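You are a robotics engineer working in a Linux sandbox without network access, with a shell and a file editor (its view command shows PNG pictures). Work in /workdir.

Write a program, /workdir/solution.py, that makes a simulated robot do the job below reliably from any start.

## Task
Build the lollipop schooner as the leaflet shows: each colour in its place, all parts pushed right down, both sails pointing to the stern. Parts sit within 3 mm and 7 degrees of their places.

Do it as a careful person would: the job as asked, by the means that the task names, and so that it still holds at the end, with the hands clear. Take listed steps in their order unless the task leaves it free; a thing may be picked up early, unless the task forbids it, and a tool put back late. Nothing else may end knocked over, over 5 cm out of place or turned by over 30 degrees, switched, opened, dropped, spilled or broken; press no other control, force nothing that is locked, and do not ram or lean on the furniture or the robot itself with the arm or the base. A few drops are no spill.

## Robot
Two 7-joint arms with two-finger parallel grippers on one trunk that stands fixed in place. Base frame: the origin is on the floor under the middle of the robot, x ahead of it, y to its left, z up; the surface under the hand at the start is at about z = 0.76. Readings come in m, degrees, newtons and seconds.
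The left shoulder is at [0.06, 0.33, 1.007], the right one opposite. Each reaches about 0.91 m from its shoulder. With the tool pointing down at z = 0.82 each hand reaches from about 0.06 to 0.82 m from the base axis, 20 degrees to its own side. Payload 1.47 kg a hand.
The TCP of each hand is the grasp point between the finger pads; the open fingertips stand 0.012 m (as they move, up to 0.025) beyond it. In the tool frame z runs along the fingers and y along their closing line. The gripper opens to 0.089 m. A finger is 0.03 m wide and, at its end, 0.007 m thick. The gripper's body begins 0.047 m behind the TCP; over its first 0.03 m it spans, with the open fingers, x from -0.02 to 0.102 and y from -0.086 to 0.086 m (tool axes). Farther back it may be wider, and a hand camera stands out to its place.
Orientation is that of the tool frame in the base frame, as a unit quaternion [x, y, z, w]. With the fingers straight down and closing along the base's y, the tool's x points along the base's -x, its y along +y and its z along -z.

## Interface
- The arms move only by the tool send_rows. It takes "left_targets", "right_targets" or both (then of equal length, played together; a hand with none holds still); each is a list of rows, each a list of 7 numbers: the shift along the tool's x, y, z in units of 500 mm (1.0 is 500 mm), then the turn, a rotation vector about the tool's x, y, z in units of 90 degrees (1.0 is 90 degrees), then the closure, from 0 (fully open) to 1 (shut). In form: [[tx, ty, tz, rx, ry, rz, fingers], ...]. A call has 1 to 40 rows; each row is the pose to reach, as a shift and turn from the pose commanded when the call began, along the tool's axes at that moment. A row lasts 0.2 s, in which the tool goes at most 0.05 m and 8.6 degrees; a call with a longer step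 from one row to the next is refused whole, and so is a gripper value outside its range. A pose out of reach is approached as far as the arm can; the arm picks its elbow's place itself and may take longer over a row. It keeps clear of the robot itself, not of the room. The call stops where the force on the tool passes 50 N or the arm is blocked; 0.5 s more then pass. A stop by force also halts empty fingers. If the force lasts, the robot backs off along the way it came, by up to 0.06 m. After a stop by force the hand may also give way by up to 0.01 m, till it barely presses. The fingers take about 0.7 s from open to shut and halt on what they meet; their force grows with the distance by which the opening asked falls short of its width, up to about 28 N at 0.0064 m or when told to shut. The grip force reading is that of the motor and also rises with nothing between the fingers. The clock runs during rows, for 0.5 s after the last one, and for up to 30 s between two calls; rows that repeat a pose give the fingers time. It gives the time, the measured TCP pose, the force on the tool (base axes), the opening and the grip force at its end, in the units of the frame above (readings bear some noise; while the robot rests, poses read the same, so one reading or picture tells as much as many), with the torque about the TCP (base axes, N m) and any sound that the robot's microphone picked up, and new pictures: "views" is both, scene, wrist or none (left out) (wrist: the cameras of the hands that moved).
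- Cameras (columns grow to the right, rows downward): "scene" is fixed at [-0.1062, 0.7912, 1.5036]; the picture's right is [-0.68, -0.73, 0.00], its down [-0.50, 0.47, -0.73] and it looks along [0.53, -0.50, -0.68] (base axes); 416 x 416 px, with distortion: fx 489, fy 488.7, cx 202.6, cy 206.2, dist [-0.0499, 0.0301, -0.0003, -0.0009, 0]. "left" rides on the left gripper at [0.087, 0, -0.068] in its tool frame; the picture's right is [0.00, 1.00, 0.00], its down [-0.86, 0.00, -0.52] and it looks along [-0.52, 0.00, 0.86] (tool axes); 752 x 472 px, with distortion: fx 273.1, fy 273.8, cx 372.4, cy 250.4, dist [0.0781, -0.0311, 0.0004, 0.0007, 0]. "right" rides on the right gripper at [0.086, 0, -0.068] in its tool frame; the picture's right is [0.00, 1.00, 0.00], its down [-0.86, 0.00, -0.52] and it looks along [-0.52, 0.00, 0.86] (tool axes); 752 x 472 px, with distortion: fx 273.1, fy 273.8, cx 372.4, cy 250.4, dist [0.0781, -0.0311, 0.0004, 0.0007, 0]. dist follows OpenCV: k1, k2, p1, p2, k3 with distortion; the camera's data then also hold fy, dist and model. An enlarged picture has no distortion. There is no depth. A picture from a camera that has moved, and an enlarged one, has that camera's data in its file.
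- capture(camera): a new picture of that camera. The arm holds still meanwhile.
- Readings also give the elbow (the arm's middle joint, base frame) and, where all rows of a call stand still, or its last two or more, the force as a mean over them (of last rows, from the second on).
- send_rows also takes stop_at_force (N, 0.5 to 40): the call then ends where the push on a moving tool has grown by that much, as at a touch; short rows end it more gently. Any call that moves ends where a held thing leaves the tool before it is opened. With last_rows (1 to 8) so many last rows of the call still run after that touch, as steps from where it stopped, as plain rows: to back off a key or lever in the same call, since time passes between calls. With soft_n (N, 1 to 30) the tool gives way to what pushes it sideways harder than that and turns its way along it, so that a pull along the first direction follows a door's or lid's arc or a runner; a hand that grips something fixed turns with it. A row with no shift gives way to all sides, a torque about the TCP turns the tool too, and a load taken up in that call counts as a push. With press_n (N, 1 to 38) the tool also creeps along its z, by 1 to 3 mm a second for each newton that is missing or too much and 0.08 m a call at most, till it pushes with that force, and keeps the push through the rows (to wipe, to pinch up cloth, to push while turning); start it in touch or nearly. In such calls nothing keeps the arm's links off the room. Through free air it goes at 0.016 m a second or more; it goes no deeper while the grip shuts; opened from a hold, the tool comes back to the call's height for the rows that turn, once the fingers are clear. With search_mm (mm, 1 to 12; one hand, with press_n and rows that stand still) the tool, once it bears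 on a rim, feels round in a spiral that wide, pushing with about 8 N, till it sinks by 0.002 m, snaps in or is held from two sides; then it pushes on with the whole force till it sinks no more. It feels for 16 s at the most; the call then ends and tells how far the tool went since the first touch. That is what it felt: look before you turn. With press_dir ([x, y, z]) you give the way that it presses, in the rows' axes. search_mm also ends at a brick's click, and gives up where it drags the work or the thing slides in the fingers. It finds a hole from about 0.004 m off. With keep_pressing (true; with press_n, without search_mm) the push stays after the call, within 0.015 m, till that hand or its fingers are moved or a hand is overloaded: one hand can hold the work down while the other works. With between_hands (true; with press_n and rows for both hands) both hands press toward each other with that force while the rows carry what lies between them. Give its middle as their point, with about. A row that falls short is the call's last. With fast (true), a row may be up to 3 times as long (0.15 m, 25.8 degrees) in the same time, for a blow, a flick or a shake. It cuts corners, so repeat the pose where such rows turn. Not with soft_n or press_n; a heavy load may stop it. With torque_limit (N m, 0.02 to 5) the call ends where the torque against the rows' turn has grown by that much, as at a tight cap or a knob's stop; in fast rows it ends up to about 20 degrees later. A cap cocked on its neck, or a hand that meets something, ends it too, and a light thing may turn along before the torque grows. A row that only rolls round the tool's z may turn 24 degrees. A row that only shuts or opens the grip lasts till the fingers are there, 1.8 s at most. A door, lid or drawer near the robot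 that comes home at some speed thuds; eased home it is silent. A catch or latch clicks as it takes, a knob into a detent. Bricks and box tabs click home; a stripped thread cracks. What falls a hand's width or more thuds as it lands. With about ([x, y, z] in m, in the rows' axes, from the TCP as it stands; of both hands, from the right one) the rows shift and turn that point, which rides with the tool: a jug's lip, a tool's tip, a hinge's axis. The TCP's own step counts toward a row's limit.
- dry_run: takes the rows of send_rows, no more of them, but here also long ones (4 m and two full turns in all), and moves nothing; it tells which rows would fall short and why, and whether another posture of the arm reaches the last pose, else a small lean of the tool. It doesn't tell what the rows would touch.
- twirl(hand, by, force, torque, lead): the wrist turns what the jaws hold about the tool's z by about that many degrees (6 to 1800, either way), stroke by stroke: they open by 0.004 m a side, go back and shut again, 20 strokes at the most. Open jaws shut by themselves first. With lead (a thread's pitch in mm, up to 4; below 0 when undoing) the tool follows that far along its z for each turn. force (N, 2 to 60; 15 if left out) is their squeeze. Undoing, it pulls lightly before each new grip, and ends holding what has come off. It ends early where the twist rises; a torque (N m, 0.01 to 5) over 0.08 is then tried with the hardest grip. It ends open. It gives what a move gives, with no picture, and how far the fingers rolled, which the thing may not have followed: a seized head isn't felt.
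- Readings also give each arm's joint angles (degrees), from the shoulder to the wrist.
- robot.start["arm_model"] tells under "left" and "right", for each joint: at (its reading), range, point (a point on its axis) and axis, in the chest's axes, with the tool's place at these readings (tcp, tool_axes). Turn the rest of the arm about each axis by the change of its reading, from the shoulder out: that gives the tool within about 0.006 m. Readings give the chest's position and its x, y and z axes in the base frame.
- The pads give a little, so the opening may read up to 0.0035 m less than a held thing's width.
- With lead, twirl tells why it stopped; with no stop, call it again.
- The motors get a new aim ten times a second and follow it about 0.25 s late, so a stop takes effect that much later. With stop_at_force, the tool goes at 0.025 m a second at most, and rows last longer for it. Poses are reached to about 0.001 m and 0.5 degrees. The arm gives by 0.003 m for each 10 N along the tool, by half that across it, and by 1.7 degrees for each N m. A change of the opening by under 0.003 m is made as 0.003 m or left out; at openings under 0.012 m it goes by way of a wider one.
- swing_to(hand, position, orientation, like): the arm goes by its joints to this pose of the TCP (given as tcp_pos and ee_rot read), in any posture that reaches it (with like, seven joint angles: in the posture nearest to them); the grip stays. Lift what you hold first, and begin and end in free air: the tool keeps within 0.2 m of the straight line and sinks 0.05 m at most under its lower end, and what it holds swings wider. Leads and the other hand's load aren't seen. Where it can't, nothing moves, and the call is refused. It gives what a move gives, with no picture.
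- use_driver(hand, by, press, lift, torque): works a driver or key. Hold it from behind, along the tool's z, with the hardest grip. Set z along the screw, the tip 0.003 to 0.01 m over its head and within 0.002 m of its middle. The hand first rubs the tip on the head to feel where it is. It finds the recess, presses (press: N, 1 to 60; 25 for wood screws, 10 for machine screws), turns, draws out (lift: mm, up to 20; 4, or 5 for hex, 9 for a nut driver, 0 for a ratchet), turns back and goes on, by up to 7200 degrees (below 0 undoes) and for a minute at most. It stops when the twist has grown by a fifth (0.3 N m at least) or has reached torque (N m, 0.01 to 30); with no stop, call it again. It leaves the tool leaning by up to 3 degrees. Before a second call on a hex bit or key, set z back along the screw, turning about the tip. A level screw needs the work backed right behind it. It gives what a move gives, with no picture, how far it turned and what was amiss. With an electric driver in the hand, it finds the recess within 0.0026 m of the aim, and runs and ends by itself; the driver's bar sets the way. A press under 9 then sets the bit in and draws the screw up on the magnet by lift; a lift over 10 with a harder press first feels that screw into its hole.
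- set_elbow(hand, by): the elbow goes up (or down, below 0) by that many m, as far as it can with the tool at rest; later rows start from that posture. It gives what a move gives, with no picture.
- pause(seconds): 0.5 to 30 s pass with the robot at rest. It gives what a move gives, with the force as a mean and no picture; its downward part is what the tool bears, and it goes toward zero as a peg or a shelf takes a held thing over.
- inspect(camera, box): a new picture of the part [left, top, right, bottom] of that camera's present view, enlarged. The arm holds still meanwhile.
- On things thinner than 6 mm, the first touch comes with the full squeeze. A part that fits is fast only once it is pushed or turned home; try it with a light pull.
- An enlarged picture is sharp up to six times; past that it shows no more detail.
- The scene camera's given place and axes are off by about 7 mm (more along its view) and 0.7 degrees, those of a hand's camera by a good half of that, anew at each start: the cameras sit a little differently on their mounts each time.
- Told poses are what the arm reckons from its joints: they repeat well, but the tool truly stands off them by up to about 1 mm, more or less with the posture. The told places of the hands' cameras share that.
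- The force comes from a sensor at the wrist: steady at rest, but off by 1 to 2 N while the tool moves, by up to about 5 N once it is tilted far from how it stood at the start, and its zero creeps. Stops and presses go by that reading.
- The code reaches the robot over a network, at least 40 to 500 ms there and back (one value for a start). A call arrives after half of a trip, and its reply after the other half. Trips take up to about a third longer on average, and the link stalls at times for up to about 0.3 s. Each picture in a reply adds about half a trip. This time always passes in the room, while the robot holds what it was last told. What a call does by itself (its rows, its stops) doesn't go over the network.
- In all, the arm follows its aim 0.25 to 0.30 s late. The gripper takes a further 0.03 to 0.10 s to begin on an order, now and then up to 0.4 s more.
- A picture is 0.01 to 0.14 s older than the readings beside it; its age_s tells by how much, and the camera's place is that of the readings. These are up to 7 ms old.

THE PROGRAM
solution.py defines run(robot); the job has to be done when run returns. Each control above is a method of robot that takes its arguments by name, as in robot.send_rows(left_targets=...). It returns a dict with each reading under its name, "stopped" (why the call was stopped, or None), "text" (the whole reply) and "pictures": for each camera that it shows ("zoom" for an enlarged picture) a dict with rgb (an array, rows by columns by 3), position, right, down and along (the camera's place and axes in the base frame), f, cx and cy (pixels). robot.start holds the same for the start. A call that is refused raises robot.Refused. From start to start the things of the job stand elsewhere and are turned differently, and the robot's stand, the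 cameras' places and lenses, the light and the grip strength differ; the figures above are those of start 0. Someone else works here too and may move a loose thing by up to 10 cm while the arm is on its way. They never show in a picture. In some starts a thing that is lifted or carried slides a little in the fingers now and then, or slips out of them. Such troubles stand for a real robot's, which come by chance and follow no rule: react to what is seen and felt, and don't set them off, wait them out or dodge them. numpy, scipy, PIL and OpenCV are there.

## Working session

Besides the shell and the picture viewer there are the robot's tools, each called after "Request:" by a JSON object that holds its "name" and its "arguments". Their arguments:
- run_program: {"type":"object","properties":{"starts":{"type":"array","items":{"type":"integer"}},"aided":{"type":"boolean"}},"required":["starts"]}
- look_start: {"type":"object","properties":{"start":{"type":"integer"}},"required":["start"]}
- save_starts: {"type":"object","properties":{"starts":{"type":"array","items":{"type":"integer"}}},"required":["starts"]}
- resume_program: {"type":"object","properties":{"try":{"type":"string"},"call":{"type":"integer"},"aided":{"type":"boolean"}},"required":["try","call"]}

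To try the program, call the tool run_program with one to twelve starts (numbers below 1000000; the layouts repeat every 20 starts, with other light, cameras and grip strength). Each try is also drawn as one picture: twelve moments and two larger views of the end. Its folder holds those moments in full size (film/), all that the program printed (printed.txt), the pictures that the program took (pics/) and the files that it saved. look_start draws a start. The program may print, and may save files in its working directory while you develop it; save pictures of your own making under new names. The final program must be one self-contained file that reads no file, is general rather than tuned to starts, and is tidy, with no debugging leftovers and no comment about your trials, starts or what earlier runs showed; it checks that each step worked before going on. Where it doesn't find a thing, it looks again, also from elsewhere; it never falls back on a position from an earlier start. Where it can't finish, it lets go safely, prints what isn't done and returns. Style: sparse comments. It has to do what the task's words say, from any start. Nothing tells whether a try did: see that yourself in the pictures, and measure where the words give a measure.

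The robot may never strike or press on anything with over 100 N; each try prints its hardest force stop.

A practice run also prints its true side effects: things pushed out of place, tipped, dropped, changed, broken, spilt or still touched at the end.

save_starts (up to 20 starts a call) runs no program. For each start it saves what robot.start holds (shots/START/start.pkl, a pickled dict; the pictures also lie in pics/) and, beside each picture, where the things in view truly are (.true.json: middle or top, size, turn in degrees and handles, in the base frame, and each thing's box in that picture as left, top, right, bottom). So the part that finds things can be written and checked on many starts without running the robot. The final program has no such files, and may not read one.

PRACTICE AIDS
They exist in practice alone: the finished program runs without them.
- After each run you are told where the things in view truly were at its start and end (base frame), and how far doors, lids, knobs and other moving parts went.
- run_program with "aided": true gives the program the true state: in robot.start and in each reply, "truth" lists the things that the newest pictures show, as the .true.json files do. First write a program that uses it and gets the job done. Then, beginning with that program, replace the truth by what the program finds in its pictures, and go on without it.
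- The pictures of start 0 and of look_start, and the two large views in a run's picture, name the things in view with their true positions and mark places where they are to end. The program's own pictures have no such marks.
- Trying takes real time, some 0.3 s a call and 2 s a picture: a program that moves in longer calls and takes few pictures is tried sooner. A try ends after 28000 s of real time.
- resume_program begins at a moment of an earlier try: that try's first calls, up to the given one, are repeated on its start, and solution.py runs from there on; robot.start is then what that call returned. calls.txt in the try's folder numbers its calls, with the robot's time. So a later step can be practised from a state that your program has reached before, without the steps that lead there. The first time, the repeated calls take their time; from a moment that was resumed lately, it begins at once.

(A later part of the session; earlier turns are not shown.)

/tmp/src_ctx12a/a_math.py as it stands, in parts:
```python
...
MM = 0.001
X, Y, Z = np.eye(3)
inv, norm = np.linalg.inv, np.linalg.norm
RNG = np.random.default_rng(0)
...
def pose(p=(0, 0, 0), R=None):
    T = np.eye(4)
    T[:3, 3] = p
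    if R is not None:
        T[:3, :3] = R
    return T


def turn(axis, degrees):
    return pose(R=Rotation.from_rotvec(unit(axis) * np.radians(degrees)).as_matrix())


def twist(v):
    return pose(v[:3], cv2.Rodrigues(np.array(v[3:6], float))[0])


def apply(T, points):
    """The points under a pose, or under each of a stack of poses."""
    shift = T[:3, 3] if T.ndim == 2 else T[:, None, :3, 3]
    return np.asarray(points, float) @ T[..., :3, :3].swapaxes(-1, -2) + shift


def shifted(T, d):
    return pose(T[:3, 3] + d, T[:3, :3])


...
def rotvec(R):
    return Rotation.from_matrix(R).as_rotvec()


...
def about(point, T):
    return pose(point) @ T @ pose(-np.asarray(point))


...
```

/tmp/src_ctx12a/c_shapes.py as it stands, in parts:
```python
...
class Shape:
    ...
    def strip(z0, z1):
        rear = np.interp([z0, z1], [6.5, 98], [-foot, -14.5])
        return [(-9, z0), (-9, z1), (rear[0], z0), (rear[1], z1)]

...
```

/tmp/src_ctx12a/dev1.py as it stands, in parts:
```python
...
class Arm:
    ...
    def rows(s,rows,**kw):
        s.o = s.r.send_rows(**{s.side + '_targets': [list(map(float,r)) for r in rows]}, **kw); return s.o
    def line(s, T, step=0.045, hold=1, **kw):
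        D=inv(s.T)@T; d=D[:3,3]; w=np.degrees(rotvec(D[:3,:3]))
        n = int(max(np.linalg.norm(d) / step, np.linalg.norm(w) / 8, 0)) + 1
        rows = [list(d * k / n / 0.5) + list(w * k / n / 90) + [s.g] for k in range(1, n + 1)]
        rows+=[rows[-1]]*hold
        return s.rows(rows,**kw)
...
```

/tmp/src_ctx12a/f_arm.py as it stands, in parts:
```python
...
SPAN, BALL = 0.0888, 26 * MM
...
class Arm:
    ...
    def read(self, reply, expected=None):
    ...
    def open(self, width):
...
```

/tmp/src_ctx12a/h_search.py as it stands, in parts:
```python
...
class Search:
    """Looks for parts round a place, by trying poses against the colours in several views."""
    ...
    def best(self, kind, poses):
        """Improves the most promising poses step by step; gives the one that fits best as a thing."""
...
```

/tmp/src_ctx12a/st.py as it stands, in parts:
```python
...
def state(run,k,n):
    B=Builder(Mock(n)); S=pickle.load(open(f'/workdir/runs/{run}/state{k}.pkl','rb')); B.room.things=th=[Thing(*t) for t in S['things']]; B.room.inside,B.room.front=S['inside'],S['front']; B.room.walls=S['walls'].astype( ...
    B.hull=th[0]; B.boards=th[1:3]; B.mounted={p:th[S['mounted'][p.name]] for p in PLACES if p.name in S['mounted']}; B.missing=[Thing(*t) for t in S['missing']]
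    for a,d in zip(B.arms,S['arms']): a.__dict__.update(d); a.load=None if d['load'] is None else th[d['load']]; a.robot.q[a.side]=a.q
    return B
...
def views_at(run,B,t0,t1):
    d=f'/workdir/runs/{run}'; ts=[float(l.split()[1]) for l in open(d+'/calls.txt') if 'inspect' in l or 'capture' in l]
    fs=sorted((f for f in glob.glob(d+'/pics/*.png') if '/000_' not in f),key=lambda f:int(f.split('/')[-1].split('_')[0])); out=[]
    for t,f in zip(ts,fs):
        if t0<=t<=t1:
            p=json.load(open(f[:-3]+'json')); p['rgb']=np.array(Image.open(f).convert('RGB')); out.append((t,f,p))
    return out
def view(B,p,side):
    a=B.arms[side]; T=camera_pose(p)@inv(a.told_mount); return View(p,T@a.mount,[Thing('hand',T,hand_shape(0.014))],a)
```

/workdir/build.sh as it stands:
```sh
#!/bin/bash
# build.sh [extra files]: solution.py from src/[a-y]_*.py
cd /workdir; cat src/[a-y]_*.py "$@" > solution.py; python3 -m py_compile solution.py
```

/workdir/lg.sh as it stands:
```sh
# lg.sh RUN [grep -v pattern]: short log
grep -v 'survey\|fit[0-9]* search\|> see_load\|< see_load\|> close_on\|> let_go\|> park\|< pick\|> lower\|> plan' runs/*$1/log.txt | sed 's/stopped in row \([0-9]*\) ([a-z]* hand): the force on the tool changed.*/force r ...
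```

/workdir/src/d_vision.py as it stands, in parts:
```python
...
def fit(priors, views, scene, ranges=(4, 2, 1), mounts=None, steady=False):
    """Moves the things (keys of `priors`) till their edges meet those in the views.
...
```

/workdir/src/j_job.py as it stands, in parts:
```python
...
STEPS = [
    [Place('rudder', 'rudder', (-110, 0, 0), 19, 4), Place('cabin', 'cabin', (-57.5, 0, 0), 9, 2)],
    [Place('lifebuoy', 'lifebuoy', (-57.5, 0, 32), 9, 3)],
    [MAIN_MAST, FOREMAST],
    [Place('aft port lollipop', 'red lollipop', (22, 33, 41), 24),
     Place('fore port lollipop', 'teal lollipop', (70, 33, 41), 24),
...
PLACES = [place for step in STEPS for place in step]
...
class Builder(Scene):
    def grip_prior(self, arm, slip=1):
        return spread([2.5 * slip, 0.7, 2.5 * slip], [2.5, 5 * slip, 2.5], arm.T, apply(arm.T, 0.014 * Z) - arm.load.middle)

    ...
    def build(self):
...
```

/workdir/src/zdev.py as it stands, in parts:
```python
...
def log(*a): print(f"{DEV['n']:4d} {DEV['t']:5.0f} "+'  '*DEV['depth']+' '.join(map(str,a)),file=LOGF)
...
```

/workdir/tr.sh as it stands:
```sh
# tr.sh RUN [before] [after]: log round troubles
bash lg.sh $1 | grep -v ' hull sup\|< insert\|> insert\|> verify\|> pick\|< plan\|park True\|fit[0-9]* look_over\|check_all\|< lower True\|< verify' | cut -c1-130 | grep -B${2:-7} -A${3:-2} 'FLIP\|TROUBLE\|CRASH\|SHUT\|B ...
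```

Request:
{"name": "run_program", "arguments": {"starts": [160,145,152,155,159,153], "aided": true}}

```text
start 160: the program ran to its end; ended at 917 s after 485 calls; force stops 0; side effects: none; picture: runs/050_start160/film.png
truly, at the start (base frame, m): boat hull middle [0.454, 0.245, 0.789], turned 10.0 degrees; mast middle [0.381, 0.524, 0.867], turned -88.0 degrees; red sail middle [0.529, 0.442, 0.817], turned -88.0 degrees; yellow pennant middle [0.411, 0.579, 0.779], turned -171.0 degrees; mast middle [0.383, 0.449, 0.867], turned -88.0 degrees; white sail middle [0.463, 0.449, 0.817], turned -88.0 degrees; blue pennant middle [0.332, 0.611, 0.779], turned -73.0 degrees; red lollipop middle [0.502, 0.009, 0.782], turned -16.0 degrees; teal lollipop middle [0.484, -0.072, 0.778], turned -14.0 degrees; teal lollipop middle [0.494, -0.095, 0.778], turned 170.0 degrees; red lollipop middle [0.528, -0.125, 0.811], turned -89.0 degrees; white cabin middle [0.425, 0.023, 0.786], turned 24.0 degrees; small lifebuoy middle [0.456, -0.139, 0.775], turned 69.0 degrees; red rudder middle [0.401, -0.076, 0.775], turned -105.0 degrees; lollipop board middle [0.453, -0.096, 0.785], turned -89.0 degrees; schooner leaflet middle [0.72, 0.18, 0.893], turned -90.0 degrees
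truly, at the end (base frame, m): boat hull middle [0.454, 0.245, 0.789], turned 10.0 degrees; mast middle [0.53, 0.258, 0.881], turned -135.0 degrees; red sail middle [0.498, 0.252, 0.904], turned 11.0 degrees; yellow pennant middle [0.513, 0.255, 0.97], turned 9.0 degrees; mast middle [0.428, 0.24, 0.881], turned -122.0 degrees; white sail middle [0.387, 0.231, 0.904], turned 12.0 degrees; blue pennant middle [0.411, 0.237, 0.97], turned 10.0 degrees; red lollipop middle [0.504, 0.22, 0.825], turned -56.0 degrees; teal lollipop middle [0.456, 0.213, 0.825], turned 152.0 degrees; teal lollipop middle [0.493, 0.285, 0.825], turned 113.0 degrees; red lollipop middle [0.446, 0.278, 0.825], turned 177.0 degrees; white cabin middle [0.372, 0.231, 0.827], turned 10.0 degrees; small lifebuoy middle [0.372, 0.231, 0.842], turned -170.0 degrees; red rudder middle [0.307, 0.219, 0.799], turned 10.0 degrees; rigging board middle [0.452, 0.506, 0.782], turned -88.0 degrees; side plate middle [0.43, -0.54, 0.77], turned -90.0 degrees
Trouble: the yellow pennant is not to be seen in the hand.
The schooner is built.
calls 485 time 917 real 1239 cpu 162

start 145: the program ran to its end; ended at 773 s after 437 calls; force stops 0; side effects: none; picture: runs/050_start145/film.png
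truly, at the start (base frame, m): boat hull middle [0.553, 0.074, 0.789], turned 5.0 degrees; mast middle [0.492, 0.385, 0.867], turned -90.0 degrees; red sail middle [0.637, 0.297, 0.817], turned -90.0 degrees; yellow pennant middle [0.467, 0.432, 0.779], turned 173.0 degrees; mast middle [0.492, 0.31, 0.867], turned -90.0 degrees; white sail middle [0.572, 0.307, 0.817], turned -90.0 degrees; blue pennant middle [0.413, 0.288, 0.764], turned 51.0 degrees; red lollipop middle [0.591, -0.142, 0.774], turned 178.0 degrees; teal lollipop middle [0.712, -0.221, 0.769], turned -153.0 degrees; teal lollipop middle [0.725, -0.283, 0.769], turned 83.0 degrees; red lollipop middle [0.595, -0.277, 0.782], turned 180.0 degrees; white cabin middle [0.465, -0.171, 0.786], turned -149.0 degrees; small lifebuoy middle [0.574, -0.377, 0.775], turned 15.0 degrees; red rudder middle [0.458, -0.317, 0.775], turned -78.0 degrees; lollipop board middle [0.562, -0.265, 0.785], turned -90.0 degrees; rigging board middle [0.562, 0.365, 0.782], turned -90.0 degrees
truly, at the end (base frame, m): boat hull middle [0.553, 0.074, 0.789], turned 5.0 degrees; mast middle [0.627, 0.081, 0.881], turned -118.0 degrees; red sail middle [0.595, 0.077, 0.904], turned 6.0 degrees; yellow pennant middle [0.609, 0.079, 0.969], turned 5.0 degrees; mast middle [0.526, 0.072, 0.881], turned -114.0 degrees; white sail middle [0.484, 0.068, 0.904], turned 5.0 degrees; blue pennant middle [0.508, 0.07, 0.97], turned 6.0 degrees; red lollipop middle [0.546, 0.108, 0.825], turned 84.0 degrees; teal lollipop middle [0.595, 0.112, 0.825], turned -136.0 degrees; teal lollipop middle [0.553, 0.041, 0.825], turned -76.0 degrees; red lollipop middle [0.6, 0.046, 0.825], turned -152.0 degrees; white cabin middle [0.471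, 0.067, 0.827], turned -175.0 degrees; small lifebuoy middle [0.471, 0.067, 0.842], turned 5.0 degrees; red rudder middle [0.404, 0.061, 0.799], turned 5.0 degrees; side plate middle [0.53, -0.69, 0.77], turned -90.0 degrees; rigging board middle [0.562, 0.365, 0.782], turned -90.0 degrees
The schooner is built.
calls 437 time 773 real 1068 cpu 123

start 152: the program ran to its end; ended at 759 s after 428 calls; force stops 0; side effects: none; picture: runs/050_start152/film.png
truly, at the start (base frame, m): boat hull middle [0.438, 0.053, 0.789], turned -93.0 degrees; mast middle [0.34, 0.375, 0.867], turned -90.0 degrees; red sail middle [0.485, 0.287, 0.817], turned -90.0 degrees; yellow pennant middle [0.31, 0.467, 0.779], turned 46.0 degrees; mast middle [0.34, 0.3, 0.867], turned -90.0 degrees; white sail middle [0.42, 0.297, 0.817], turned -90.0 degrees; blue pennant middle [0.446, 0.51, 0.77], turned -167.0 degrees; red lollipop middle [0.38, -0.294, 0.778], turned 23.0 degrees; teal lollipop middle [0.424, -0.279, 0.778], turned -171.0 degrees; teal lollipop middle [0.42, -0.335, 0.782], turned -166.0 degrees; red lollipop middle [0.489, -0.291, 0.793], turned -169.0 degrees; white cabin middle [0.312, -0.184, 0.786], turned 11.0 degrees; small lifebuoy middle [0.296, -0.328, 0.775], turned 43.0 degrees; red rudder middle [0.299, -0.385, 0.774], turned 161.0 degrees; rigging board middle [0.41, 0.355, 0.782], turned -90.0 degrees; lollipop board middle [0.388, -0.256, 0.785], turned -91.0 degrees
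truly, at the end (base frame, m): boat hull middle [0.438, 0.053, 0.789], turned -93.0 degrees; mast middle [0.439, 0.08, 0.881], turned -136.0 degrees; red sail middle [0.436, 0.011, 0.904], turned -93.0 degrees; yellow pennant middle [0.436, -0.004, 0.97], turned -92.0 degrees; mast middle [0.435, -0.022, 0.881], turned -128.0 degrees; white sail middle [0.442, 0.122, 0.904], turned -93.0 degrees; blue pennant middle [0.44, 0.098, 0.97], turned -92.0 degrees; red lollipop middle [0.403, 0.011, 0.825], turned -66.0 degrees; teal lollipop middle [0.406, 0.058, 0.825], turned 169.0 degrees; teal lollipop middle [0.468, 0.006, 0.825], turned -138.0 degrees; red lollipop middle [0.471, 0.054, 0.825], turned 122.0 degrees; white cabin middle [0.442, 0.137, 0.827], turned 88.0 degrees; small lifebuoy middle [0.441, 0.137, 0.842], turned 178.0 degrees; red rudder middle [0.445, 0.203, 0.799], turned -92.0 degrees; rigging board middle [0.409, 0.354, 0.782], turned -90.0 degrees; wrapped whale biscuit middle [0.597, 0.597, 0.813], turned -54.0 degrees
Trouble: the cabin is not where it was.
The schooner is built.
calls 428 time 759 real 1089 cpu 149

start 155: the program ran to its end; ended at 776 s after 442 calls; force stops 0; side effects: none; picture: runs/050_start155/film.png
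truly, at the start (base frame, m): boat hull middle [0.475, 0.145, 0.789], turned -95.0 degrees; mast middle [0.435, 0.488, 0.867], turned -88.0 degrees; red sail middle [0.583, 0.406, 0.817], turned -88.0 degrees; yellow pennant middle [0.544, 0.529, 0.779], turned -113.0 degrees; mast middle [0.438, 0.413, 0.867], turned -88.0 degrees; white sail middle [0.518, 0.413, 0.817], turned -88.0 degrees; blue pennant middle [0.415, 0.379, 0.779], turned -176.0 degrees; red lollipop middle [0.669, -0.127, 0.769], turned -155.0 degrees; teal lollipop middle [0.647, -0.189, 0.774], turned -86.0 degrees; teal lollipop middle [0.662, -0.309, 0.773], turned 130.0 degrees; red lollipop middle [0.52, -0.203, 0.778], turned -138.0 degrees; white cabin middle [0.526, -0.104, 0.786], turned 42.0 degrees; small lifebuoy middle [0.387, -0.157, 0.773], turned -30.0 degrees; red rudder middle [0.527, -0.263, 0.775], turned 25.0 degrees; lollipop board middle [0.512, -0.165, 0.785], turned -90.0 degrees; rigging board middle [0.506, 0.47, 0.782], turned -88.0 degrees
truly, at the end (base frame, m): boat hull middle [0.475, 0.145, 0.789], turned -95.0 degrees; mast middle [0.478, 0.172, 0.881], turned -129.0 degrees; red sail middle [0.471, 0.103, 0.904], turned -93.0 degrees; yellow pennant middle [0.471, 0.089, 0.97], turned -94.0 degrees; mast middle [0.469, 0.071, 0.881], turned -127.0 degrees; white sail middle [0.481, 0.215, 0.903], turned -94.0 degrees; blue pennant middle [0.48, 0.191, 0.97], turned -95.0 degrees; red lollipop middle [0.438, 0.104, 0.825], turned -52.0 degrees; teal lollipop middle [0.504, 0.097, 0.825], turned 165.0 degrees; teal lollipop middle [0.442, 0.15, 0.825], turned 6.0 degrees; red lollipop middle [0.509, 0.146, 0.825], turned 120.0 degrees; white cabin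 middle [0.483, 0.228, 0.827], turned 85.0 degrees; small lifebuoy middle [0.482, 0.229, 0.842], turned -95.0 degrees; red rudder middle [0.488, 0.294, 0.799], turned -94.0 degrees; rigging board middle [0.506, 0.47, 0.782], turned -88.0 degrees; side plate middle [0.48, -0.59, 0.77], turned -90.0 degrees
The schooner is built.
calls 442 time 776 real 1057 cpu 115

start 159: the program ran to its end; ended at 878 s after 496 calls; force stops 0; side effects: none; picture: runs/050_start159/film.png
truly, at the start (base frame, m): boat hull middle [0.524, 0.191, 0.789], turned -92.0 degrees; mast middle [0.384, 0.548, 0.867], turned -93.0 degrees; red sail middle [0.523, 0.452, 0.817], turned -93.0 degrees; yellow pennant middle [0.481, 0.583, 0.779], turned -128.0 degrees; mast middle [0.379, 0.473, 0.867], turned -93.0 degrees; white sail middle [0.459, 0.466, 0.817], turned -93.0 degrees; blue pennant middle [0.425, 0.622, 0.779], turned 143.0 degrees; red lollipop middle [0.538, -0.026, 0.811], turned -90.0 degrees; teal lollipop middle [0.64, -0.099, 0.769], turned 33.0 degrees; teal lollipop middle [0.474, -0.199, 0.778], turned 39.0 degrees; red lollipop middle [0.466, -0.294, 0.769], turned -33.0 degrees; white cabin middle [0.41, -0.113, 0.786], turned 73.0 degrees; small lifebuoy middle [0.344, -0.15, 0.775], turned 112.0 degrees; red rudder middle [0.358, -0.242, 0.789], turned 28.0 degrees; rigging board middle [0.452, 0.524, 0.782], turned -93.0 degrees; lollipop board middle [0.462, -0.115, 0.785], turned -90.0 degrees
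truly, at the end (base frame, m): boat hull middle [0.522, 0.194, 0.789], turned -92.0 degrees; mast middle [0.519, 0.118, 0.881], turned -149.0 degrees; red sail middle [0.522, 0.15, 0.904], turned -95.0 degrees; yellow pennant middle [0.52, 0.135, 0.97], turned -92.0 degrees; mast middle [0.523, 0.22, 0.881], turned 111.0 degrees; white sail middle [0.525, 0.263, 0.904], turned -92.0 degrees; blue pennant middle [0.524, 0.238, 0.97], turned -92.0 degrees; red lollipop middle [0.556, 0.195, 0.825], turned -170.0 degrees; teal lollipop middle [0.489, 0.198, 0.825], turned 143.0 degrees; teal lollipop middle [0.553, 0.147, 0.825], turned -160.0 degrees; red lollipop middle [0.487, 0.151, 0.825], turned 16.0 degrees; white cabin middle [0.526, 0.277, 0.827], turned 88.0 degrees; small lifebuoy middle [0.526, 0.276, 0.842], turned 178.0 degrees; red rudder middle [0.529, 0.344, 0.799], turned -93.0 degrees; side plate middle [0.43, -0.54, 0.77], turned -90.0 degrees; rigging board middle [0.451, 0.524, 0.782], turned -94.0 degrees
Trouble: the teal lollipop is not where it was.
The schooner is built.
calls 496 time 878 real 1227 cpu 195

start 153: the program ran to its end; ended at 686 s after 407 calls; force stops 0; side effects: none; picture: runs/050_start153/film.png
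truly, at the start (base frame, m): boat hull middle [0.483, 0.244, 0.789], turned -101.0 degrees; mast middle [0.439, 0.576, 0.867], turned -90.0 degrees; red sail middle [0.585, 0.489, 0.817], turned -90.0 degrees; yellow pennant middle [0.56, 0.699, 0.77], turned 172.0 degrees; mast middle [0.44, 0.501, 0.867], turned -90.0 degrees; white sail middle [0.52, 0.499, 0.817], turned -90.0 degrees; blue pennant middle [0.386, 0.577, 0.779], turned 23.0 degrees; red lollipop middle [0.62, 0.048, 0.782], turned 26.0 degrees; teal lollipop middle [0.543, -0.04, 0.778], turned -10.0 degrees; teal lollipop middle [0.516, -0.121, 0.778], turned 178.0 degrees; red lollipop middle [0.562, -0.098, 0.794], turned -63.0 degrees; white cabin middle [0.415, -0.17, 0.786], turned -80.0 degrees; small lifebuoy middle [0.549, -0.188, 0.775], turned 171.0 degrees; red rudder middle [0.469, -0.233, 0.766], turned 145.0 degrees; lollipop board middle [0.512, -0.065, 0.785], turned -90.0 degrees; rigging board middle [0.509, 0.556, 0.782], turned -90.0 degrees
truly, at the end (base frame, m): boat hull middle [0.483, 0.244, 0.789], turned -101.0 degrees; mast middle [0.469, 0.17, 0.881], turned -138.0 degrees; red sail middle [0.475, 0.202, 0.904], turned -102.0 degrees; yellow pennant middle [0.473, 0.189, 0.97], turned -100.0 degrees; mast middle [0.488, 0.271, 0.881], turned -115.0 degrees; white sail middle [0.497, 0.312, 0.903], turned -102.0 degrees; blue pennant middle [0.492, 0.289, 0.97], turned -101.0 degrees; red lollipop middle [0.442, 0.207, 0.825], turned 96.0 degrees; teal lollipop middle [0.451, 0.254, 0.825], turned 15.0 degrees; teal lollipop middle [0.507, 0.194, 0.825], turned -138.0 degrees; red lollipop middle [0.515, 0.242, 0.825], turned 101.0 degrees; white cabin middle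 [0.499, 0.325, 0.827], turned -101.0 degrees; small lifebuoy middle [0.499, 0.325, 0.842], turned -101.0 degrees; red rudder middle [0.511, 0.391, 0.799], turned -101.0 degrees; side plate middle [0.48, -0.49, 0.77], turned -90.0 degrees; rigging board middle [0.51, 0.556, 0.782], turned -90.0 degrees
The schooner is built.
calls 407 time 686 real 905 cpu 98
```

```bash
cd /workdir; cat > ll.py <<'E'
import glob,collections,sys
C=collections.Counter()
for f in sorted(glob.glob(f'runs/{sys.argv[1]}_*/log.txt')):
    cur=False
    for l in open(f):
        if '> insert' in l: cur='lollipop' in l; k=0; seen=False; name=' '.join(l.split()[4:7])
        if cur and '> see_load' in l: seen=True
        if 'HOLE' in l: hole=l.split('HOLE')[1].strip()
        if cur and '< lower' in l:
            key=('first' if k==0 else 'look' if seen else 'hint','True' in l); C[key]+=1; k+=1; seen=False
            if key!=('first',True) or len(sys.argv)>2: print(f[5:17],l.split()[0],name,key,hole,l.split('left')[-1][:20])
print(C)
E
python3 ll.py 050; bash tr.sh 050_start160 12 6
```

```text
050_start145 203 right aft port ('first', False) [ 0.  -0.2  0.3] [(140, 16), (47, 62), (-96, 60)]  [ 0.2  0.7 21.4] F[
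050_start145 205 right aft port ('hint', True) [ 0.  -0.2  0.3] [(140, 16), (47, 62), (-96, 60)]  [ 0. -0. -2.] F[0.5
050_start155 208 right aft port ('first', False) [-0.3 -0.   0.4] [(-50, 28), (72, 37), (-144, 49)]  [ 0.5  0.3 22.1] F[
050_start155 210 right aft port ('hint', True) [-0.3 -0.   0.4] [(-50, 28), (72, 37), (-144, 49)]  [ 0.  -0.5 -1.1] F[
050_start159 332 left fore starboard ('first', False) [-0.1  0.3  0.1] [(-135, 81), (-72, 26), (-72, 26)]  [ 1.1  0.9 21.7] F[
050_start159 335 left fore starboard ('hint', False) [-0.1  0.3  0.1] [(-135, 81), (-72, 26), (-72, 26)]  [ 0.3  0.1 20.2] F[
050_start159 344 left fore starboard ('look', False) [-0.1  0.3  0.1] [(-138, 80), (-72, 26), (-72, 26)]  [ 0.9  0.2 22.5] F[
050_start159 346 left fore starboard ('hint', False) [-0.1  0.3  0.1] [(-138, 80), (-72, 26), (-72, 26)]  [-0.6  0.4 22. ] F[
050_start159 351 left fore starboard ('look', False) [-0.1  0.5  0.2] [(-143, 80), (-72, 26), (-72, 26)]  [ 1.2  0.4 22. ] F[
050_start159 353 left fore starboard ('hint', False) [-0.1  0.5  0.2] [(-143, 80), (-72, 26), (-72, 26)]  [-0.6  0.5 21.1] F[
050_start159 358 left fore starboard ('look', False) [-0.1  0.5  0.2] [(-146, 80), (-72, 26), (-72, 26)]  [ 0.1 -0.2 22.2] F[
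050_start159 360 left fore starboard ('hint', False) [-0.1  0.5  0.2] [(-146, 80), (-72, 26), (-72, 26)]  [-0.1  0.  21.5] F[
050_start159 372 left fore starboard ('look', True) [-0.1  0.  -0.2] [(-134, 77), (-24, 60), (-72, 48)]  [ 0.9  0.3 -0.8] F[
Counter({('first', True): 21, ('hint', False): 4, ('first', False): 3, ('look', False): 3, ('hint', True): 2, ('look', True): 1})
 59 134 fit10 look_again cabin sup 0.84/189 moved[-0.6 -0.5 0.4] 0.8deg err[-0.7 -0.1 1.6] tilt 1/0
 61 138 < close_on True width 41.5
 64 144 noroute left
 66 151 fit11 see_load cabin sup 0.83/305 moved[-0.5 -0.4 -1.2] 0.7deg err[-1.8 0.3 0.3] tilt 1/1
 68 153 noroute left
 69 153 fit12 see_load cabin sup 0.79/315 moved[ 0.2 -0.1 0.3] 0.2deg err[-1.5 -0.2 1.1] tilt 0/1
 70 163 STOP send_rows force row 5
 75 168 fit13 verify cabin sup 0.83/449 moved[-0.6 0.1 0.4] 0.8deg err[-2. 0.1 0.8] tilt 1/0
 75 168 < mount None cpu 13
 75 168 > mount lifebuoy lifebuoy right cost 3.1 w40 tilts [1, 0] at[ 0. 3. 18.7]
 80 177 fit14 look_again lifebuoy sup 0.76/260 moved[-0.1 -0.1 -0.1] 0.4deg err[-0.1 1.1 0.3] tilt 0/0
 82 182 < close_on True width 38.1
 88 194 REFUSED swing_to it found no way there; nothing moved
 90 196 REFUSED swing_to it found no way there; nothing moved
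 92 198 REFUSED swing_to it found no way there; nothing moved
 96 205 fit15 see_load lifebuoy sup 0.72/456 moved[-0.1 -0.3 2.9] 0.6deg err[-2.4 0.4 0.3] tilt 1/0
 99 207 fit16 see_load lifebuoy sup 0.73/469 moved[0.2 0. 0.2] 0.3deg err[-2. 0.5 -0.2] tilt 0/1
 104 213 fit17 verify lifebuoy sup 0.79/504 moved[0.6 0.1 0.6] 0.2deg err[-1.3 -0.1 1. ] tilt 0/0
 104 213 > mount mast main mast left cost 0.1 w10 tilts [0, 0] at[ 0. 0. 119.7]
 113 232 fit18 look_again mast sup 0.83/196 moved[0.3 0.1 0.1] 0.3deg err[0.4 0.2 0.2] tilt 0/0
 115 236 < close_on True width 9.9
--
 405 778 fit60 verify mast sup 0.70/103 moved[-0.9 0. -0. ] 0.6deg err[-2.6 -0.2 -0.5] tilt 1/1
 405 778 > mount yellow pennant fore pennant left cost 1.5 w14 tilts [2, 0] at[ 0. 0. 29.8]
 410 788 fit61 look_again yellow pennant sup 0.82/145 moved[0.5 0.9 0.4] 2.5deg err[ 0.1 0.4 -0.2] tilt 1/0
 412 793 < close_on True width 13.9
 421 808 fit62 see_load yellow pennant sup 0.69/239 moved[-0.2 -0.2 0.1] 1.4deg err[-0.4 -1.2 -0.5] tilt 1/1
 421 808 fit62 see_load mast sup 0.77/225 moved[-0.3 0.3 0.1] 0.5deg err[-1.5 -0. -0.3] tilt 1/0
 424 810 fit63 see_load yellow pennant sup 0.45/180 moved[ 0. 0.5 -1. ] 4.8deg err[-2.5 3.6 -2.1] tilt 5/1
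 424 810 fit63 see_load mast sup 0.77/191 moved[-0.2 -0.5 -0.2] 0.6deg err[-1.7 -0.6 -0.5] tilt 0/0
 426 810 fit64 see_load yellow pennant sup 0.40/205 moved[-0.1 0.6 -1.3] 5.5deg err[-2.7 3.7 -1.4] tilt 5/1
 426 810 fit64 see_load mast sup 0.77/192 moved[-0.2 -0.1 -0.1] 0.3deg err[-1.9 -0.7 -0.6] tilt 0/0
 428 810 fit65 see_load yellow pennant sup 0.41/204 moved[-0.2 0.4 -1.1] 4.8deg err[-2.7 3.5 -1.2] tilt 5/1
 428 810 fit65 see_load mast sup 0.77/192 moved[-0.2 0. -0.1] 0.3deg err[-2.1 -0.7 -0.6] tilt 0/0
 428 810 TROUBLE the yellow pennant is not to be seen in the hand
 428 810 > recover 
 430 820 > set_down left
 435 833 STOP send_rows force row 13
 437 836 > locate yellow pennant
 437 836 > look_over [479.3 113.4 785. ] 0.125 0
 447 852 > mount yellow pennant fore pennant left cost 1.2 w14 tilts [7, 15] at[ 5.1 -0. 29.1]
```

View /workdir/runs/050_start160/ov/063_see_load.jpg

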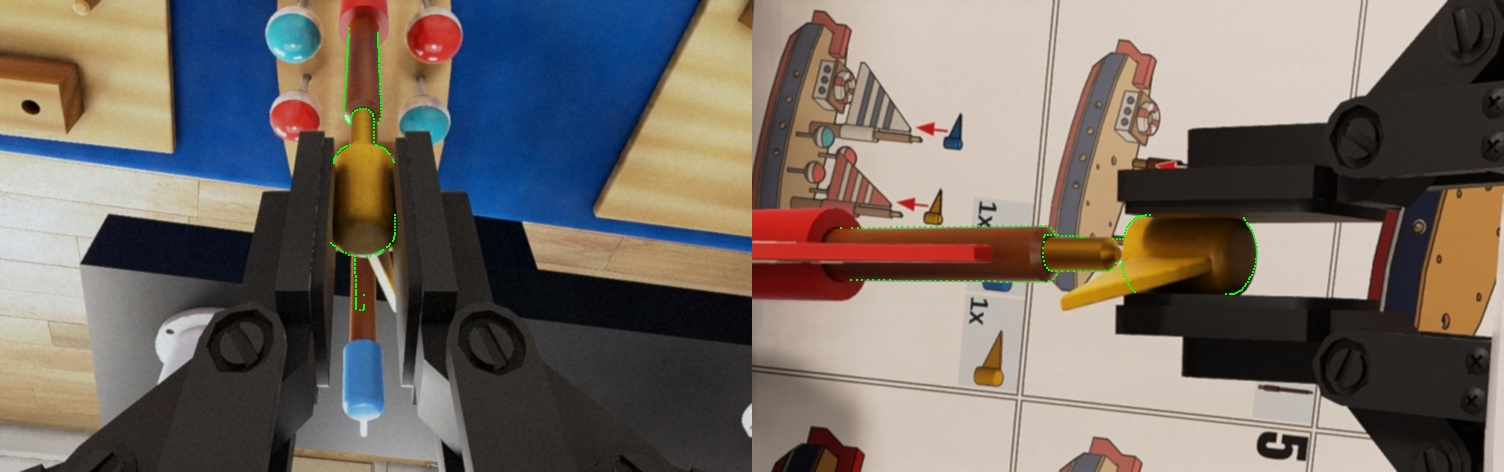

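```bash
cd /workdir; sed -n '120,226p' src/h_search.py
```

```text
                total += (facing * values).sum(1)
                visible += (facing * seen).sum(1)
            return total * model.area / len(skin), visible * model.area / len(skin)

        return score

    def strangeness(self, kind, poses):
        """A penalty for poses that are sunk, afloat, unsteady or out of place."""
        if self.base is None:
            return np.zeros(len(poses))
        model = Model(kind)
        over = self.base.height_over(apply(poses, model.rim)).min(1) / MM
        off = np.maximum(self.room.depth(poses[:, :3, 3]), self.room.front - poses[:, 0, 3])
        steady = (-poses[:, 2, :3] @ model.downs.T).max(1)
        return model.area * len(self.views) * (
            np.clip(-over - 2, 0, 10) / 8 + np.clip(over - 3, 0, 20) / 100 + np.clip(off / 0.05 - 0.4, 0, 1)
            + np.minimum(0.1 * np.sqrt(np.abs(1 - steady)), 0.04) + 0.02 * (poses[:, 2, 2] < 0.9))

    def guesses(self, kind, count):
        model, colour = Model(kind), KEY_COLOURS[kind]
        cell = 0.006 if self.high[0] - self.low[0] > 0.25 else 0.004
        voxels = np.mgrid[tuple(slice(a + 0.004, b, cell) for a, b in zip(self.low, self.high))].reshape(3, -1).T
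        maps = [e.maps([colour], 1.5, 1.3 * model.shape.radius) for e in self.evidence]
        heat = sum(e.read(m, 0, np.eye(4)[None], voxels)[0][0] for e, m in zip(self.evidence, maps))
        for thing in (t for t in self.rejected if t.kind == kind and t.support < 0.45):
            heat[norm(voxels - thing.middle, axis=1) < 0.06] = 0
        odds = np.maximum(heat - 0.4 * max(heat.max(), 0), 0).astype(float) ** 3 + 1e-12
        spots = voxels[RNG.choice(len(voxels), count, p=odds / odds.sum())]
        anchors = RNG.choice(model.skin[model.skin[:, 6] == colour], count)
        poses = np.tile(np.eye(4), (count, 1, 1))
        poses[:, :3, :3] = RNG.choice(model.turns, count)
        poses[:, :3, 3] = spots - np.einsum('nij,nj->ni', poses[:, :3, :3], anchors[:, :3] - 2 * MM * anchors[:, 3:6])
        poses[:, 2, 3] -= self.base.height_over(apply(poses, model.rim)).min(1) * (RNG.random(count) < 0.8)
        seats = [t.T @ pose(np.array(p) * MM) @ turn(Z, a) for t in self.known for name, p in SEATS.get(t.kind, [])
                 if name in kind for a in range(0, 360, 10)]
        return np.concatenate([poses, np.reshape(seats, (-1, 4, 4))])

    def best(self, kind, poses):
        """Improves the most promising poses step by step; gives the one that fits best as a thing."""
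        model = Model(kind)
        centre, radius = model.centre, model.shape.radius
        probes = centre + radius * np.eye(4, 3)[2 * model.shape.round:]
        for blur, count, stages in ((2, 60, [(160, 3), (90, 2.2)]), (1, 150, [(50, 1.8), (30, 1.3), (16, 1)]),
                                    (0.5, 400, [(10, 0.7), (8, 0.4), (6, 0)])):
            score = self.scorer(kind, blur, count)
            for keep, size in stages:
                total = score(poses)[0] - self.strangeness(kind, poses)
                order = np.argsort(-total)[:40 * keep]
                marks, chosen, free = apply(poses[order], probes), [], np.ones(len(order), bool)
                while free.any() and len(chosen) < keep:
                    chosen.append(free.argmax())
                    free &= norm(marks - marks[chosen[-1]], axis=2).max(1) > (0.09 - 0.02 * size) * radius ** 0.5
                tries = 30 if size else 1
                poses, total = poses[order[chosen]].repeat(tries, 0), total[order[chosen]]
                steps = RNG.normal(size=(len(poses), 6)) * size * MM * RNG.uniform(0.3, 1.3, (len(poses), 1))
                steps[::tries] = steps[1::2, 2:5] = 0
                arms = poses[:, :3, :3] @ centre
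                poses[:, :3, :3] = Rotation.from_rotvec(steps[:, 3:] / (0.4 * radius)).as_matrix() @ poses[:, :3, :3]
                poses[:, :3, 3] += steps[:, :3] + arms - poses[:, :3, :3] @ centre
        things = [Thing(kind, T) for T in poses[total >= total[0] - 0.3 * abs(total[0])]]
        for thing in things:
            fit({thing: spread(2, 8)}, self.views, self.known, (3, 2, 1.5), steady=True)
        poses = np.array([thing.T for thing in things])
        for thing, total, visible, penalty in zip(things, *score(poses), self.strangeness(kind, poses)):
            thing.quality = (total - 0.2 * visible) / MATCH / max(visible, 0.3 * model.area)
            thing.score = max(total - 0.2 * visible - penalty, 0.1 * total) * thing.support ** 3
        return max(things, key=lambda t: t.score)

    def find(self, kinds, hints=()):
        """As many of the listed parts as the views show."""
        missing, found = list(kinds), []
        while missing:
            options = []
            for kind in sorted(set(missing)):
                former = [t.T for t in hints if t.kind == kind]
                options.append(self.best(kind, np.concatenate([self.guesses(kind, 8000), np.reshape(former, (-1, 4, 4))])))
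            options.sort(key=lambda t: -t.score)
            hints, taken = list(hints) + [t for t in options if t.support > 0.45], []
            for thing in options:
                if thing.quality < 0.15 or thing.support < 0.5 or thing.quality + thing.support < 0.85:
                    self.rejected.append(thing)
                    if sum(t.kind == thing.kind for t in self.rejected) > 3 and not taken:
                        missing = [kind for kind in missing if kind != thing.kind]
                elif all(clearance(thing.shape, thing.T[None], [t])[0] > 0.006 for t in taken):
                    taken.append(thing)
                    missing.remove(thing.kind)
            for e in self.evidence:
                e.add(taken)
            found += taken
            self.known += taken
        return found


def turn_over(thing, views, scene):
    """A pennant has nearly the same outline either way up: turns it over if the dark hole shows at its other end."""
    if 'pennant' not in thing.kind:
        return False
    ring, others, doubt = np.array([level(a) for a in range(0, 360, 30)]), [t for t in scene if t is not thing], 0
    for view, (z, outward) in itertools.product(views, PENNANT_ENDS):
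        points = apply(thing.T, MM * np.vstack([r * ring + z * Z for r in (1, 2.6, 5.3)]))
        facing = outward * thing.T[:3, 2] @ unit(view.eye - points[0])
        if facing > 0.35 and view.sees(points, others, 3).all():
            light = np.log(sample(view.rgb, view.project(points)[0]).sum(1) + 30).reshape(3, -1).mean(1)
            doubt += outward * facing * (np.clip(light[2] - light[:2].mean(), 0, 0.4) - 0.17)
    if doubt > 0.05:
        thing.T = thing.T @ about(10.5 * MM * Z, turn(X, 180))
    return doubt > 0.05
```

```bash
cd /workdir; export OMP_NUM_THREADS=1 OPENBLAS_NUM_THREADS=1; ./build.sh; cat > /tmp/t2.py <<'E'
exec(open('/workdir/src/st.py').read())
B=state('050_start160',428,0); arm=B.arms[0]; part=arm.load
P=views_at('050_start160',B,808,811); print([(t,f[-12:]) for t,f,p in P])
V=[view(B,P[-2][2],0),view(B,P[-1][2],1)]; V[1].hands.append(V[0].hands[0])
T0=part.T
for a in (0,10,20,30,-10,-20,-30):
    part.T=T0@turn(Z,a); fit({part:B.grip_prior(arm)},V,B.room.things,(4,2.5,1.5)); print(a,round(part.support,2),part.lines,np.degrees(rotvec((inv(T0)@part.T)[:3,:3])))
part.T=T0
held, pivot = arm.T @ arm.grip, apply(arm.T, 0.014 * Z)
for sig in ([0.06,0.45,0.06],[0.2,0.45,0.2]):
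  for _ in range(3):
    slides = RNG.normal(size=(3000, 6)) * [0.009, 0.001, 0.009, *sig] * RNG.random((3000, 1)) ** 0.5
    poses = np.array([about(pivot, pose(R=arm.T[:3, :3]) @ twist(s) @ pose(R=arm.T[:3, :3].T)) @ held for s in slides])
    others = [t for t in B.room.things if t is not part]
    slid = Search(B.room, V, pivot, part.shape.radius + 0.04, others, aloft=True).best(part.kind, poses)
    D=inv(T0)@slid.T; print(sig,round(slid.support,2),round(slid.quality,2),D[:3,3]*1e3,np.degrees(rotvec(D[:3,:3])))
E
python3 /tmp/t2.py
```

```text
[(808.2, '468_zoom.png'), (810.3, '470_zoom.png'), (810.7, '471_zoom.png')]
0 0.41 209 [-3.3 -8.9 -4.7]
10 0.44 233 [-2.1 -6.3 10.6]
20 0.44 217 [-5.6 -7.1 16.7]
30 0.39 214 [-3.8 -9.  20.6]
-10 0.4 250 [  0.8  -6.4 -10.3]
-20 0.4 221 [ -2.5  -1.8 -19. ]
-30 0.45 207 [  0.4  -2.2 -33.9]
[0.06, 0.45, 0.06] 0.42 0.16 [ 1.7 -1.1 -1.7] [ -5.7 -19.   21.3]
[0.06, 0.45, 0.06] 0.46 0.18 [ 0.3 -0.7 -4.5] [ 2.6  4.7 13.2]
[0.06, 0.45, 0.06] 0.49 0.21 [-1.3 -0.6 -3.5] [ 3.9  3.6 13.7]
[0.2, 0.45, 0.2] 0.45 0.22 [-1.  -0.5 -3. ] [ 4.9  3.6 13.1]
[0.2, 0.45, 0.2] 0.38 0.25 [12.4  4.   3.9] [ 11.3 -84.2  17.7]
[0.2, 0.45, 0.2] 0.46 0.22 [-1.2 -0.5 -3.2] [ 4.9  3.8 13. ]
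```

```bash
cd /workdir; cat chk.py
```

```text
# chk.py < text: errors of the true end poses against the hull
import re,sys,numpy as np
P={'red rudder':[(-124,0,-11)],'white cabin':[(-57.5,0,17.5)],'small lifebuoy':[(-57.5,0,32)],'mast':[(0,0,71),(102,0,71)],'red lollipop':[(22,33,15),(70,-33,15)],'teal lollipop':[(70,33,15),(22,-33,15)],
'white sail':[(-41.5,0,94)],'red sail':[(102-31.5,0,94)],'blue pennant':[(-16.5,0,160)],'yellow pennant':[(85.5,0,160)]}
for l in sys.stdin:
    it=[(n.strip(),np.array(eval(p))*1e3,float(a)) for n,p,a in re.findall(r'([a-z ]+) middle (\[[^\]]*\]), turned (-?[\d.]+)',l)]
    if not it: continue
    _,h,a=[i for i in it if i[0]=='boat hull'][0]; r=np.radians(a); R=np.array([[np.cos(r),-np.sin(r),0],[np.sin(r),np.cos(r),0],[0,0,1]]); o=h-R@[25,0,0]; o[2]=810
    s=[]
    for n,p,b in it:
        if n in P:
            d=min(((p-o)@R-q for q in P[n]),key=np.linalg.norm); k={'white cabin':180,'small lifebuoy':90}.get(n,360); t=0 if 'mast' in n or 'lolli' in n else (b-a+k/2)%k-k/2
            s.append(f"{n.split()[0][0]}{n.split()[-1][:3]} {d[0]:.1f},{d[1]:.1f}/{d[2]:.0f}/{t:.0f}")
    print(len(s),'; '.join(s))
```

```bash
cd /workdir; for f in runs/0[0-3]*/solution.py; do n=$(grep -o "press_n=[0-9a-z_]*\|stop_at_force=[0-9][0-9]" $f | sort -u | tr '\n' ' '); echo "$(dirname $f | cut -c6-) $n"; done | awk '{k=$0; sub(/^[^ ]* /,"",k); if(k!=p) print; p=k}'; grep -il "click" runs/*/printed.txt runs/*/log.txt 2>/dev/null | head; ls start0 start0/pics; grep -o '"name": "[a-z ]*"' start0/pics/*.json | sort | uniq -c | head -30
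```

```text
007_start0 press_n=n stop_at_force=20 
008_start0 press_n=10 press_n=8 press_n=n 
015_start20 
019_start32 press_n=8 stop_at_force=12 
022_start32 press_n=3 press_n=8 stop_at_force=12 
026_start22 
027_start23 press_n=8 stop_at_force=12 
037_start33 
038_start20 press_n=8 stop_at_force=12 
start0:
pics

start0/pics:
000_left.json
000_left.png
000_right.json
000_right.png
000_scene.json
000_scene.png
```

```bash
cd /workdir; ls runs | head -24 | tr '\n' ' '; for r in 007_start0 008_start0; do echo == $r; grep -n "press_n\|def press\|press(" runs/$r/solution.py | cut -c1-170; cut -c1-220 runs/$r/printed.txt | head -40; done
```

```text
002_start0 003_start0 004_start0 006_start6 007_start0 008_start0 009_start0 010_start0 011_start0 012_start0 013_start0 014_start0 015_start20 015_start21 016_start20 016_start25 017_start20 017_start21 017_start22 017_start23 017_start24 017_start25 017_start26 017_start27 == 007_start0
248:    a.rows([[0]*6+[a.g]]*5,press_n=n); say(a,tag+' press'); print(a.o['text'][-300:].replace('\n','|'))
swing right [0.0004 0.2562] [-0.6  0.4  0.3 -0.1  0.4  0.1 -0.3] None 2.0
swing left [0.0004 0.1621] [-0.2 -0.   0.1 -0.   0.   0.1 -0.1] None 1.1
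mast grip [383.2 448.5 926.1] F [ 0.2  0.3 -0.2] w 0.01 g 27.6 None []
lift [383.4 449.1 956.3] F [-0.1  0.2 -0.3] w 0.01 g 28.1 None []
mast touch [430.  239.9 961.6] F [-0.4  0.3  0.1] w 0.01 g 27.8 stopped in row 4 (left hand): the force on the tool changed by as much as was asked; the commanded pose now lies on the row's line, as far along as the tool
mast press [430.1 240.2 946.6] F [-0.2  0.2 -0.2] w 0.01 g 27.8 None []
8|right_finger_force: 0.0|right_joint angles: [53.1, -43.6, -29.3, 125.5, -19.7, 94.1, -150.3]|right_elbow: [-0.021, -0.481, 1.251]|left joints allow a turn about the tool's z of: [360.0, -30.0]|chest position: [-0.0001,
[([0.381, 0.524, 0.867], -88.0, 0), ([0.43, 0.241, 0.881], -86.0, 0)]
swing left [0.0005 0.2529] [ 3.7  0.1 -3.4  0.1 -0.5 -0.   0.6] None 6.0
sail grip [463.3 433.7 850. ] F [0.9 0.  0. ] w 0.0028 g 24.5 None []
lift [463.2 434.5 900.4] F [-0.2  0.1 -0.2] w 0.0028 g 24.3 None []
swing left [0.0004 0.2698] [ 0.2 -0.  -0.2 -0.  -0.1  0.2 -0.2] None 3.4
swing right [0.0006 0.2762] [ 0.1 -0.3  0.1 -0.2 -0.3  0.6  0.2] None 43.0
sail touch [ 404.9  234.8 1002.4] F [-0.7  0.2 -0.4] w 0.0028 g 25.0 stopped in row 19 (left hand): the force on the tool changed by as much as was asked; the commanded pose now lies on the row's line, as far along as th
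sail press [ 404.9  234.5 1000.4] F [-3.  -0.1  7.7] w 0.0028 g 25.2 None []
_force: 0.1|right_joint angles: [150.8, -28.8, -86.2, 115.9, -50.6, 33.3, -149.8]|right_elbow: [0.206, -0.3511, 1.2659]|left joints allow a turn about the tool's z of: [210.0, -210.0]|chest position: [-0.0003, 0.0, 1.007
[([0.385, 0.232, 0.904], 10.0, 2)]
== 008_start0
248:    a.rows([[0]*6+[a.g]]*5,press_n=n); say(a,tag+' press'); print(a.o['text'][-300:].replace('\n','|'))
262:        a.rows([[0]*6+[a.g]]*5,press_n=8,press_dir=d,search_mm=4); say(a,tag+' search'); print('   left',round((a.T[2,3]-T[2,3])*1000,1),a.o['text'][:200].replace('\n
263:    a.rows([[0]*6+[a.g]]*8,press_n=10,press_dir=d); say(a,tag+' press'); print('   left',round((a.T[2,3]-T[2,3])*1000,1))
[ 0. -0.  1.] [ 0.4308 -0.0685  0.7721]
swing right [0.0003 0.2462] [ 3.   0.1 -3.2 -0.1  0.4  0.2 -0.4] None 4.3
rudder at [433.4 -69.6 796.1] F [0.1 0.1 0.4] w 0.0376 g 0.0 None []
rudder grip [433.4 -69.6 796.1] F [0.3 0.1 0.6] w 0.024 g 27.9 None []
swing right [0.0006 0.1797] [ 9.4  0.1 -9.2  0.  -0.7 -0.3  0.5] None 2.0
swing left [0.0003 0.3332] [-1.3 -0.   1.2 -0.2  0.1  0.3  0.1] None 3.7
rud at [ 425.8   69.3 1019.4] F [-0.2  0.2 -0.1] w 0.0296 g 0.1 None []
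rud B [ 425.8   69.4 1019.4] F [-0.2  0.1 -0.1] w 0.014 g 27.8 None []
rud A [448.7   6.7 990.3] F [0.3 0.2 0.1] w 0.024 g 28.1 None []
rud away [ 449.2  -50.7 1046.6] F [0.3 0.1 0.3] w 0.04 g 0.1 None []
swing right [0.0005 0.2807] [ 0.2  0.  -0.2  0.1  0.1 -0.1  0.2] None 2.4
swing left [0.0005 0.2748] [ 0.  -0.2  0.   0.  -0.  -0.1  0.2] None 8.4
rud touch [315.6 219.9 854.7] F [-0.6  0.9  0.4] w 0.014 g 27.8 stopped in row 8 (left hand): the force on the tool changed by as much as was asked; the commanded pose now lies on the row's line, as far along as the tool
   left 17.4
rud search [315.1 220.6 837. ] F [ 0.4 -0.2  0. ] w 0.014 g 27.5 stopped in row 5 (left hand): it sank and bears again, or is held from two sides; the commanded pose is now the measured one []
   left -0.3 time: 38.8|left_tcp_pos: [0.3151, 0.2206, 0.837]|left_ee_rot: [-0.084, 0.996, -0.002, 0.005]|left_ft_force: [0.4, -0.2, 0.0]|left_mean force: [-0.92, 1.0, 4.06]|left_moment: [-0.01, -0.02, 0.0]|left_g
rud press [315.6 220.3 836.9] F [-3.7  1.7 10.4] w 0.014 g 28.0 None []
   left -0.4
swing left [0.0001 0.1621] [-0.9 -0.2  0.5  0.   0.3 -0.1 -0.4] None 6.3
swing right [0.0002 0.3244] [-0.2 -0.1  0.  -0.3 -0.1  0.5  0. ] None 2.0
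cabin at [425.   22.8 800.5] F [0.1 0.2 0.1] w 0.06 g 0.0 None []
cabin grip [425.1  22.7 800.6] F [0.1 0.2 0.2] w 0.042 g 27.7 None []
Traceback (most recent call last):
  File "solution.py", line 280, in run
    R.swing(back(frame([0.4,0.0,1.0],unit([0,1,-0.3]),X),0.0)); L.swing(frame([0.4,0.22,0.9],unit([0,-1,-0.1]),-X)); L.shot('cabin_under'); L.swing(parkL)
    ~~~~~~~^^^^^^^^^^^^^^^^^^^^^^^^^^^^^^^^^^^^^^^^^^^^^^^^^^^
  File "solution.py", line 223, in swing
    s.o=s.r.swing_to(hand=s.side,position=T[:3,3].tolist(),orientation=Rotation.from_matrix(T[:3,:3]).as_quat().tolist(),like=np.degrees(q).tolist())
        ~~~~~~~~~~~~^^^^^^^^^^^^^^^^^^^^^^^^^^^^^^^^^^^^^^^^^^^^^^^^^^^^^^^^^^^^^^^^^^^^^^^^^^^^^^^^^^^^^^^^^^^^^^^^^^^^^^^^^^^^^^^^^^^^^^^^^^^^^^^^^
Refused: it found no way there; nothing moved
```

```bash
cd /workdir; cat > hook.py <<'E'
_lower=Builder.lower
def lower(s,arm,place,T,*a):
    ok=_lower(s,arm,place,T,*a)
    if ok and arm.pinch!=BALL:
        d=(-Z@arm.T[:3,:3]).tolist(); z0=arm.T[2,3]
        for n in (6,15,24,32):
            arm.rows([arm.T]*10,press_n=n,press_dir=d); r=arm.robot.pause(seconds=0.5)
            log('PRESS',place.name,n,round((arm.T[2,3]-z0)*1e3,1),arm.force)
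        arm.line(shifted(arm.T,(z0+3*MM-arm.T[2,3])*Z),step=0.001); r=arm.robot.pause(seconds=0.6)
        log('PULL',place.name,r[arm.side+'_ft_force'])
        arm.line(shifted(arm.T,-0.03*Z),step=0.002,stop_at_force=3)
    return ok
Builder.lower=lower
STEPS[3][:]=[]
PLACES_=PLACES
B.build()
E
./build.sh src/zdev.py
```

```text
(no output)
```

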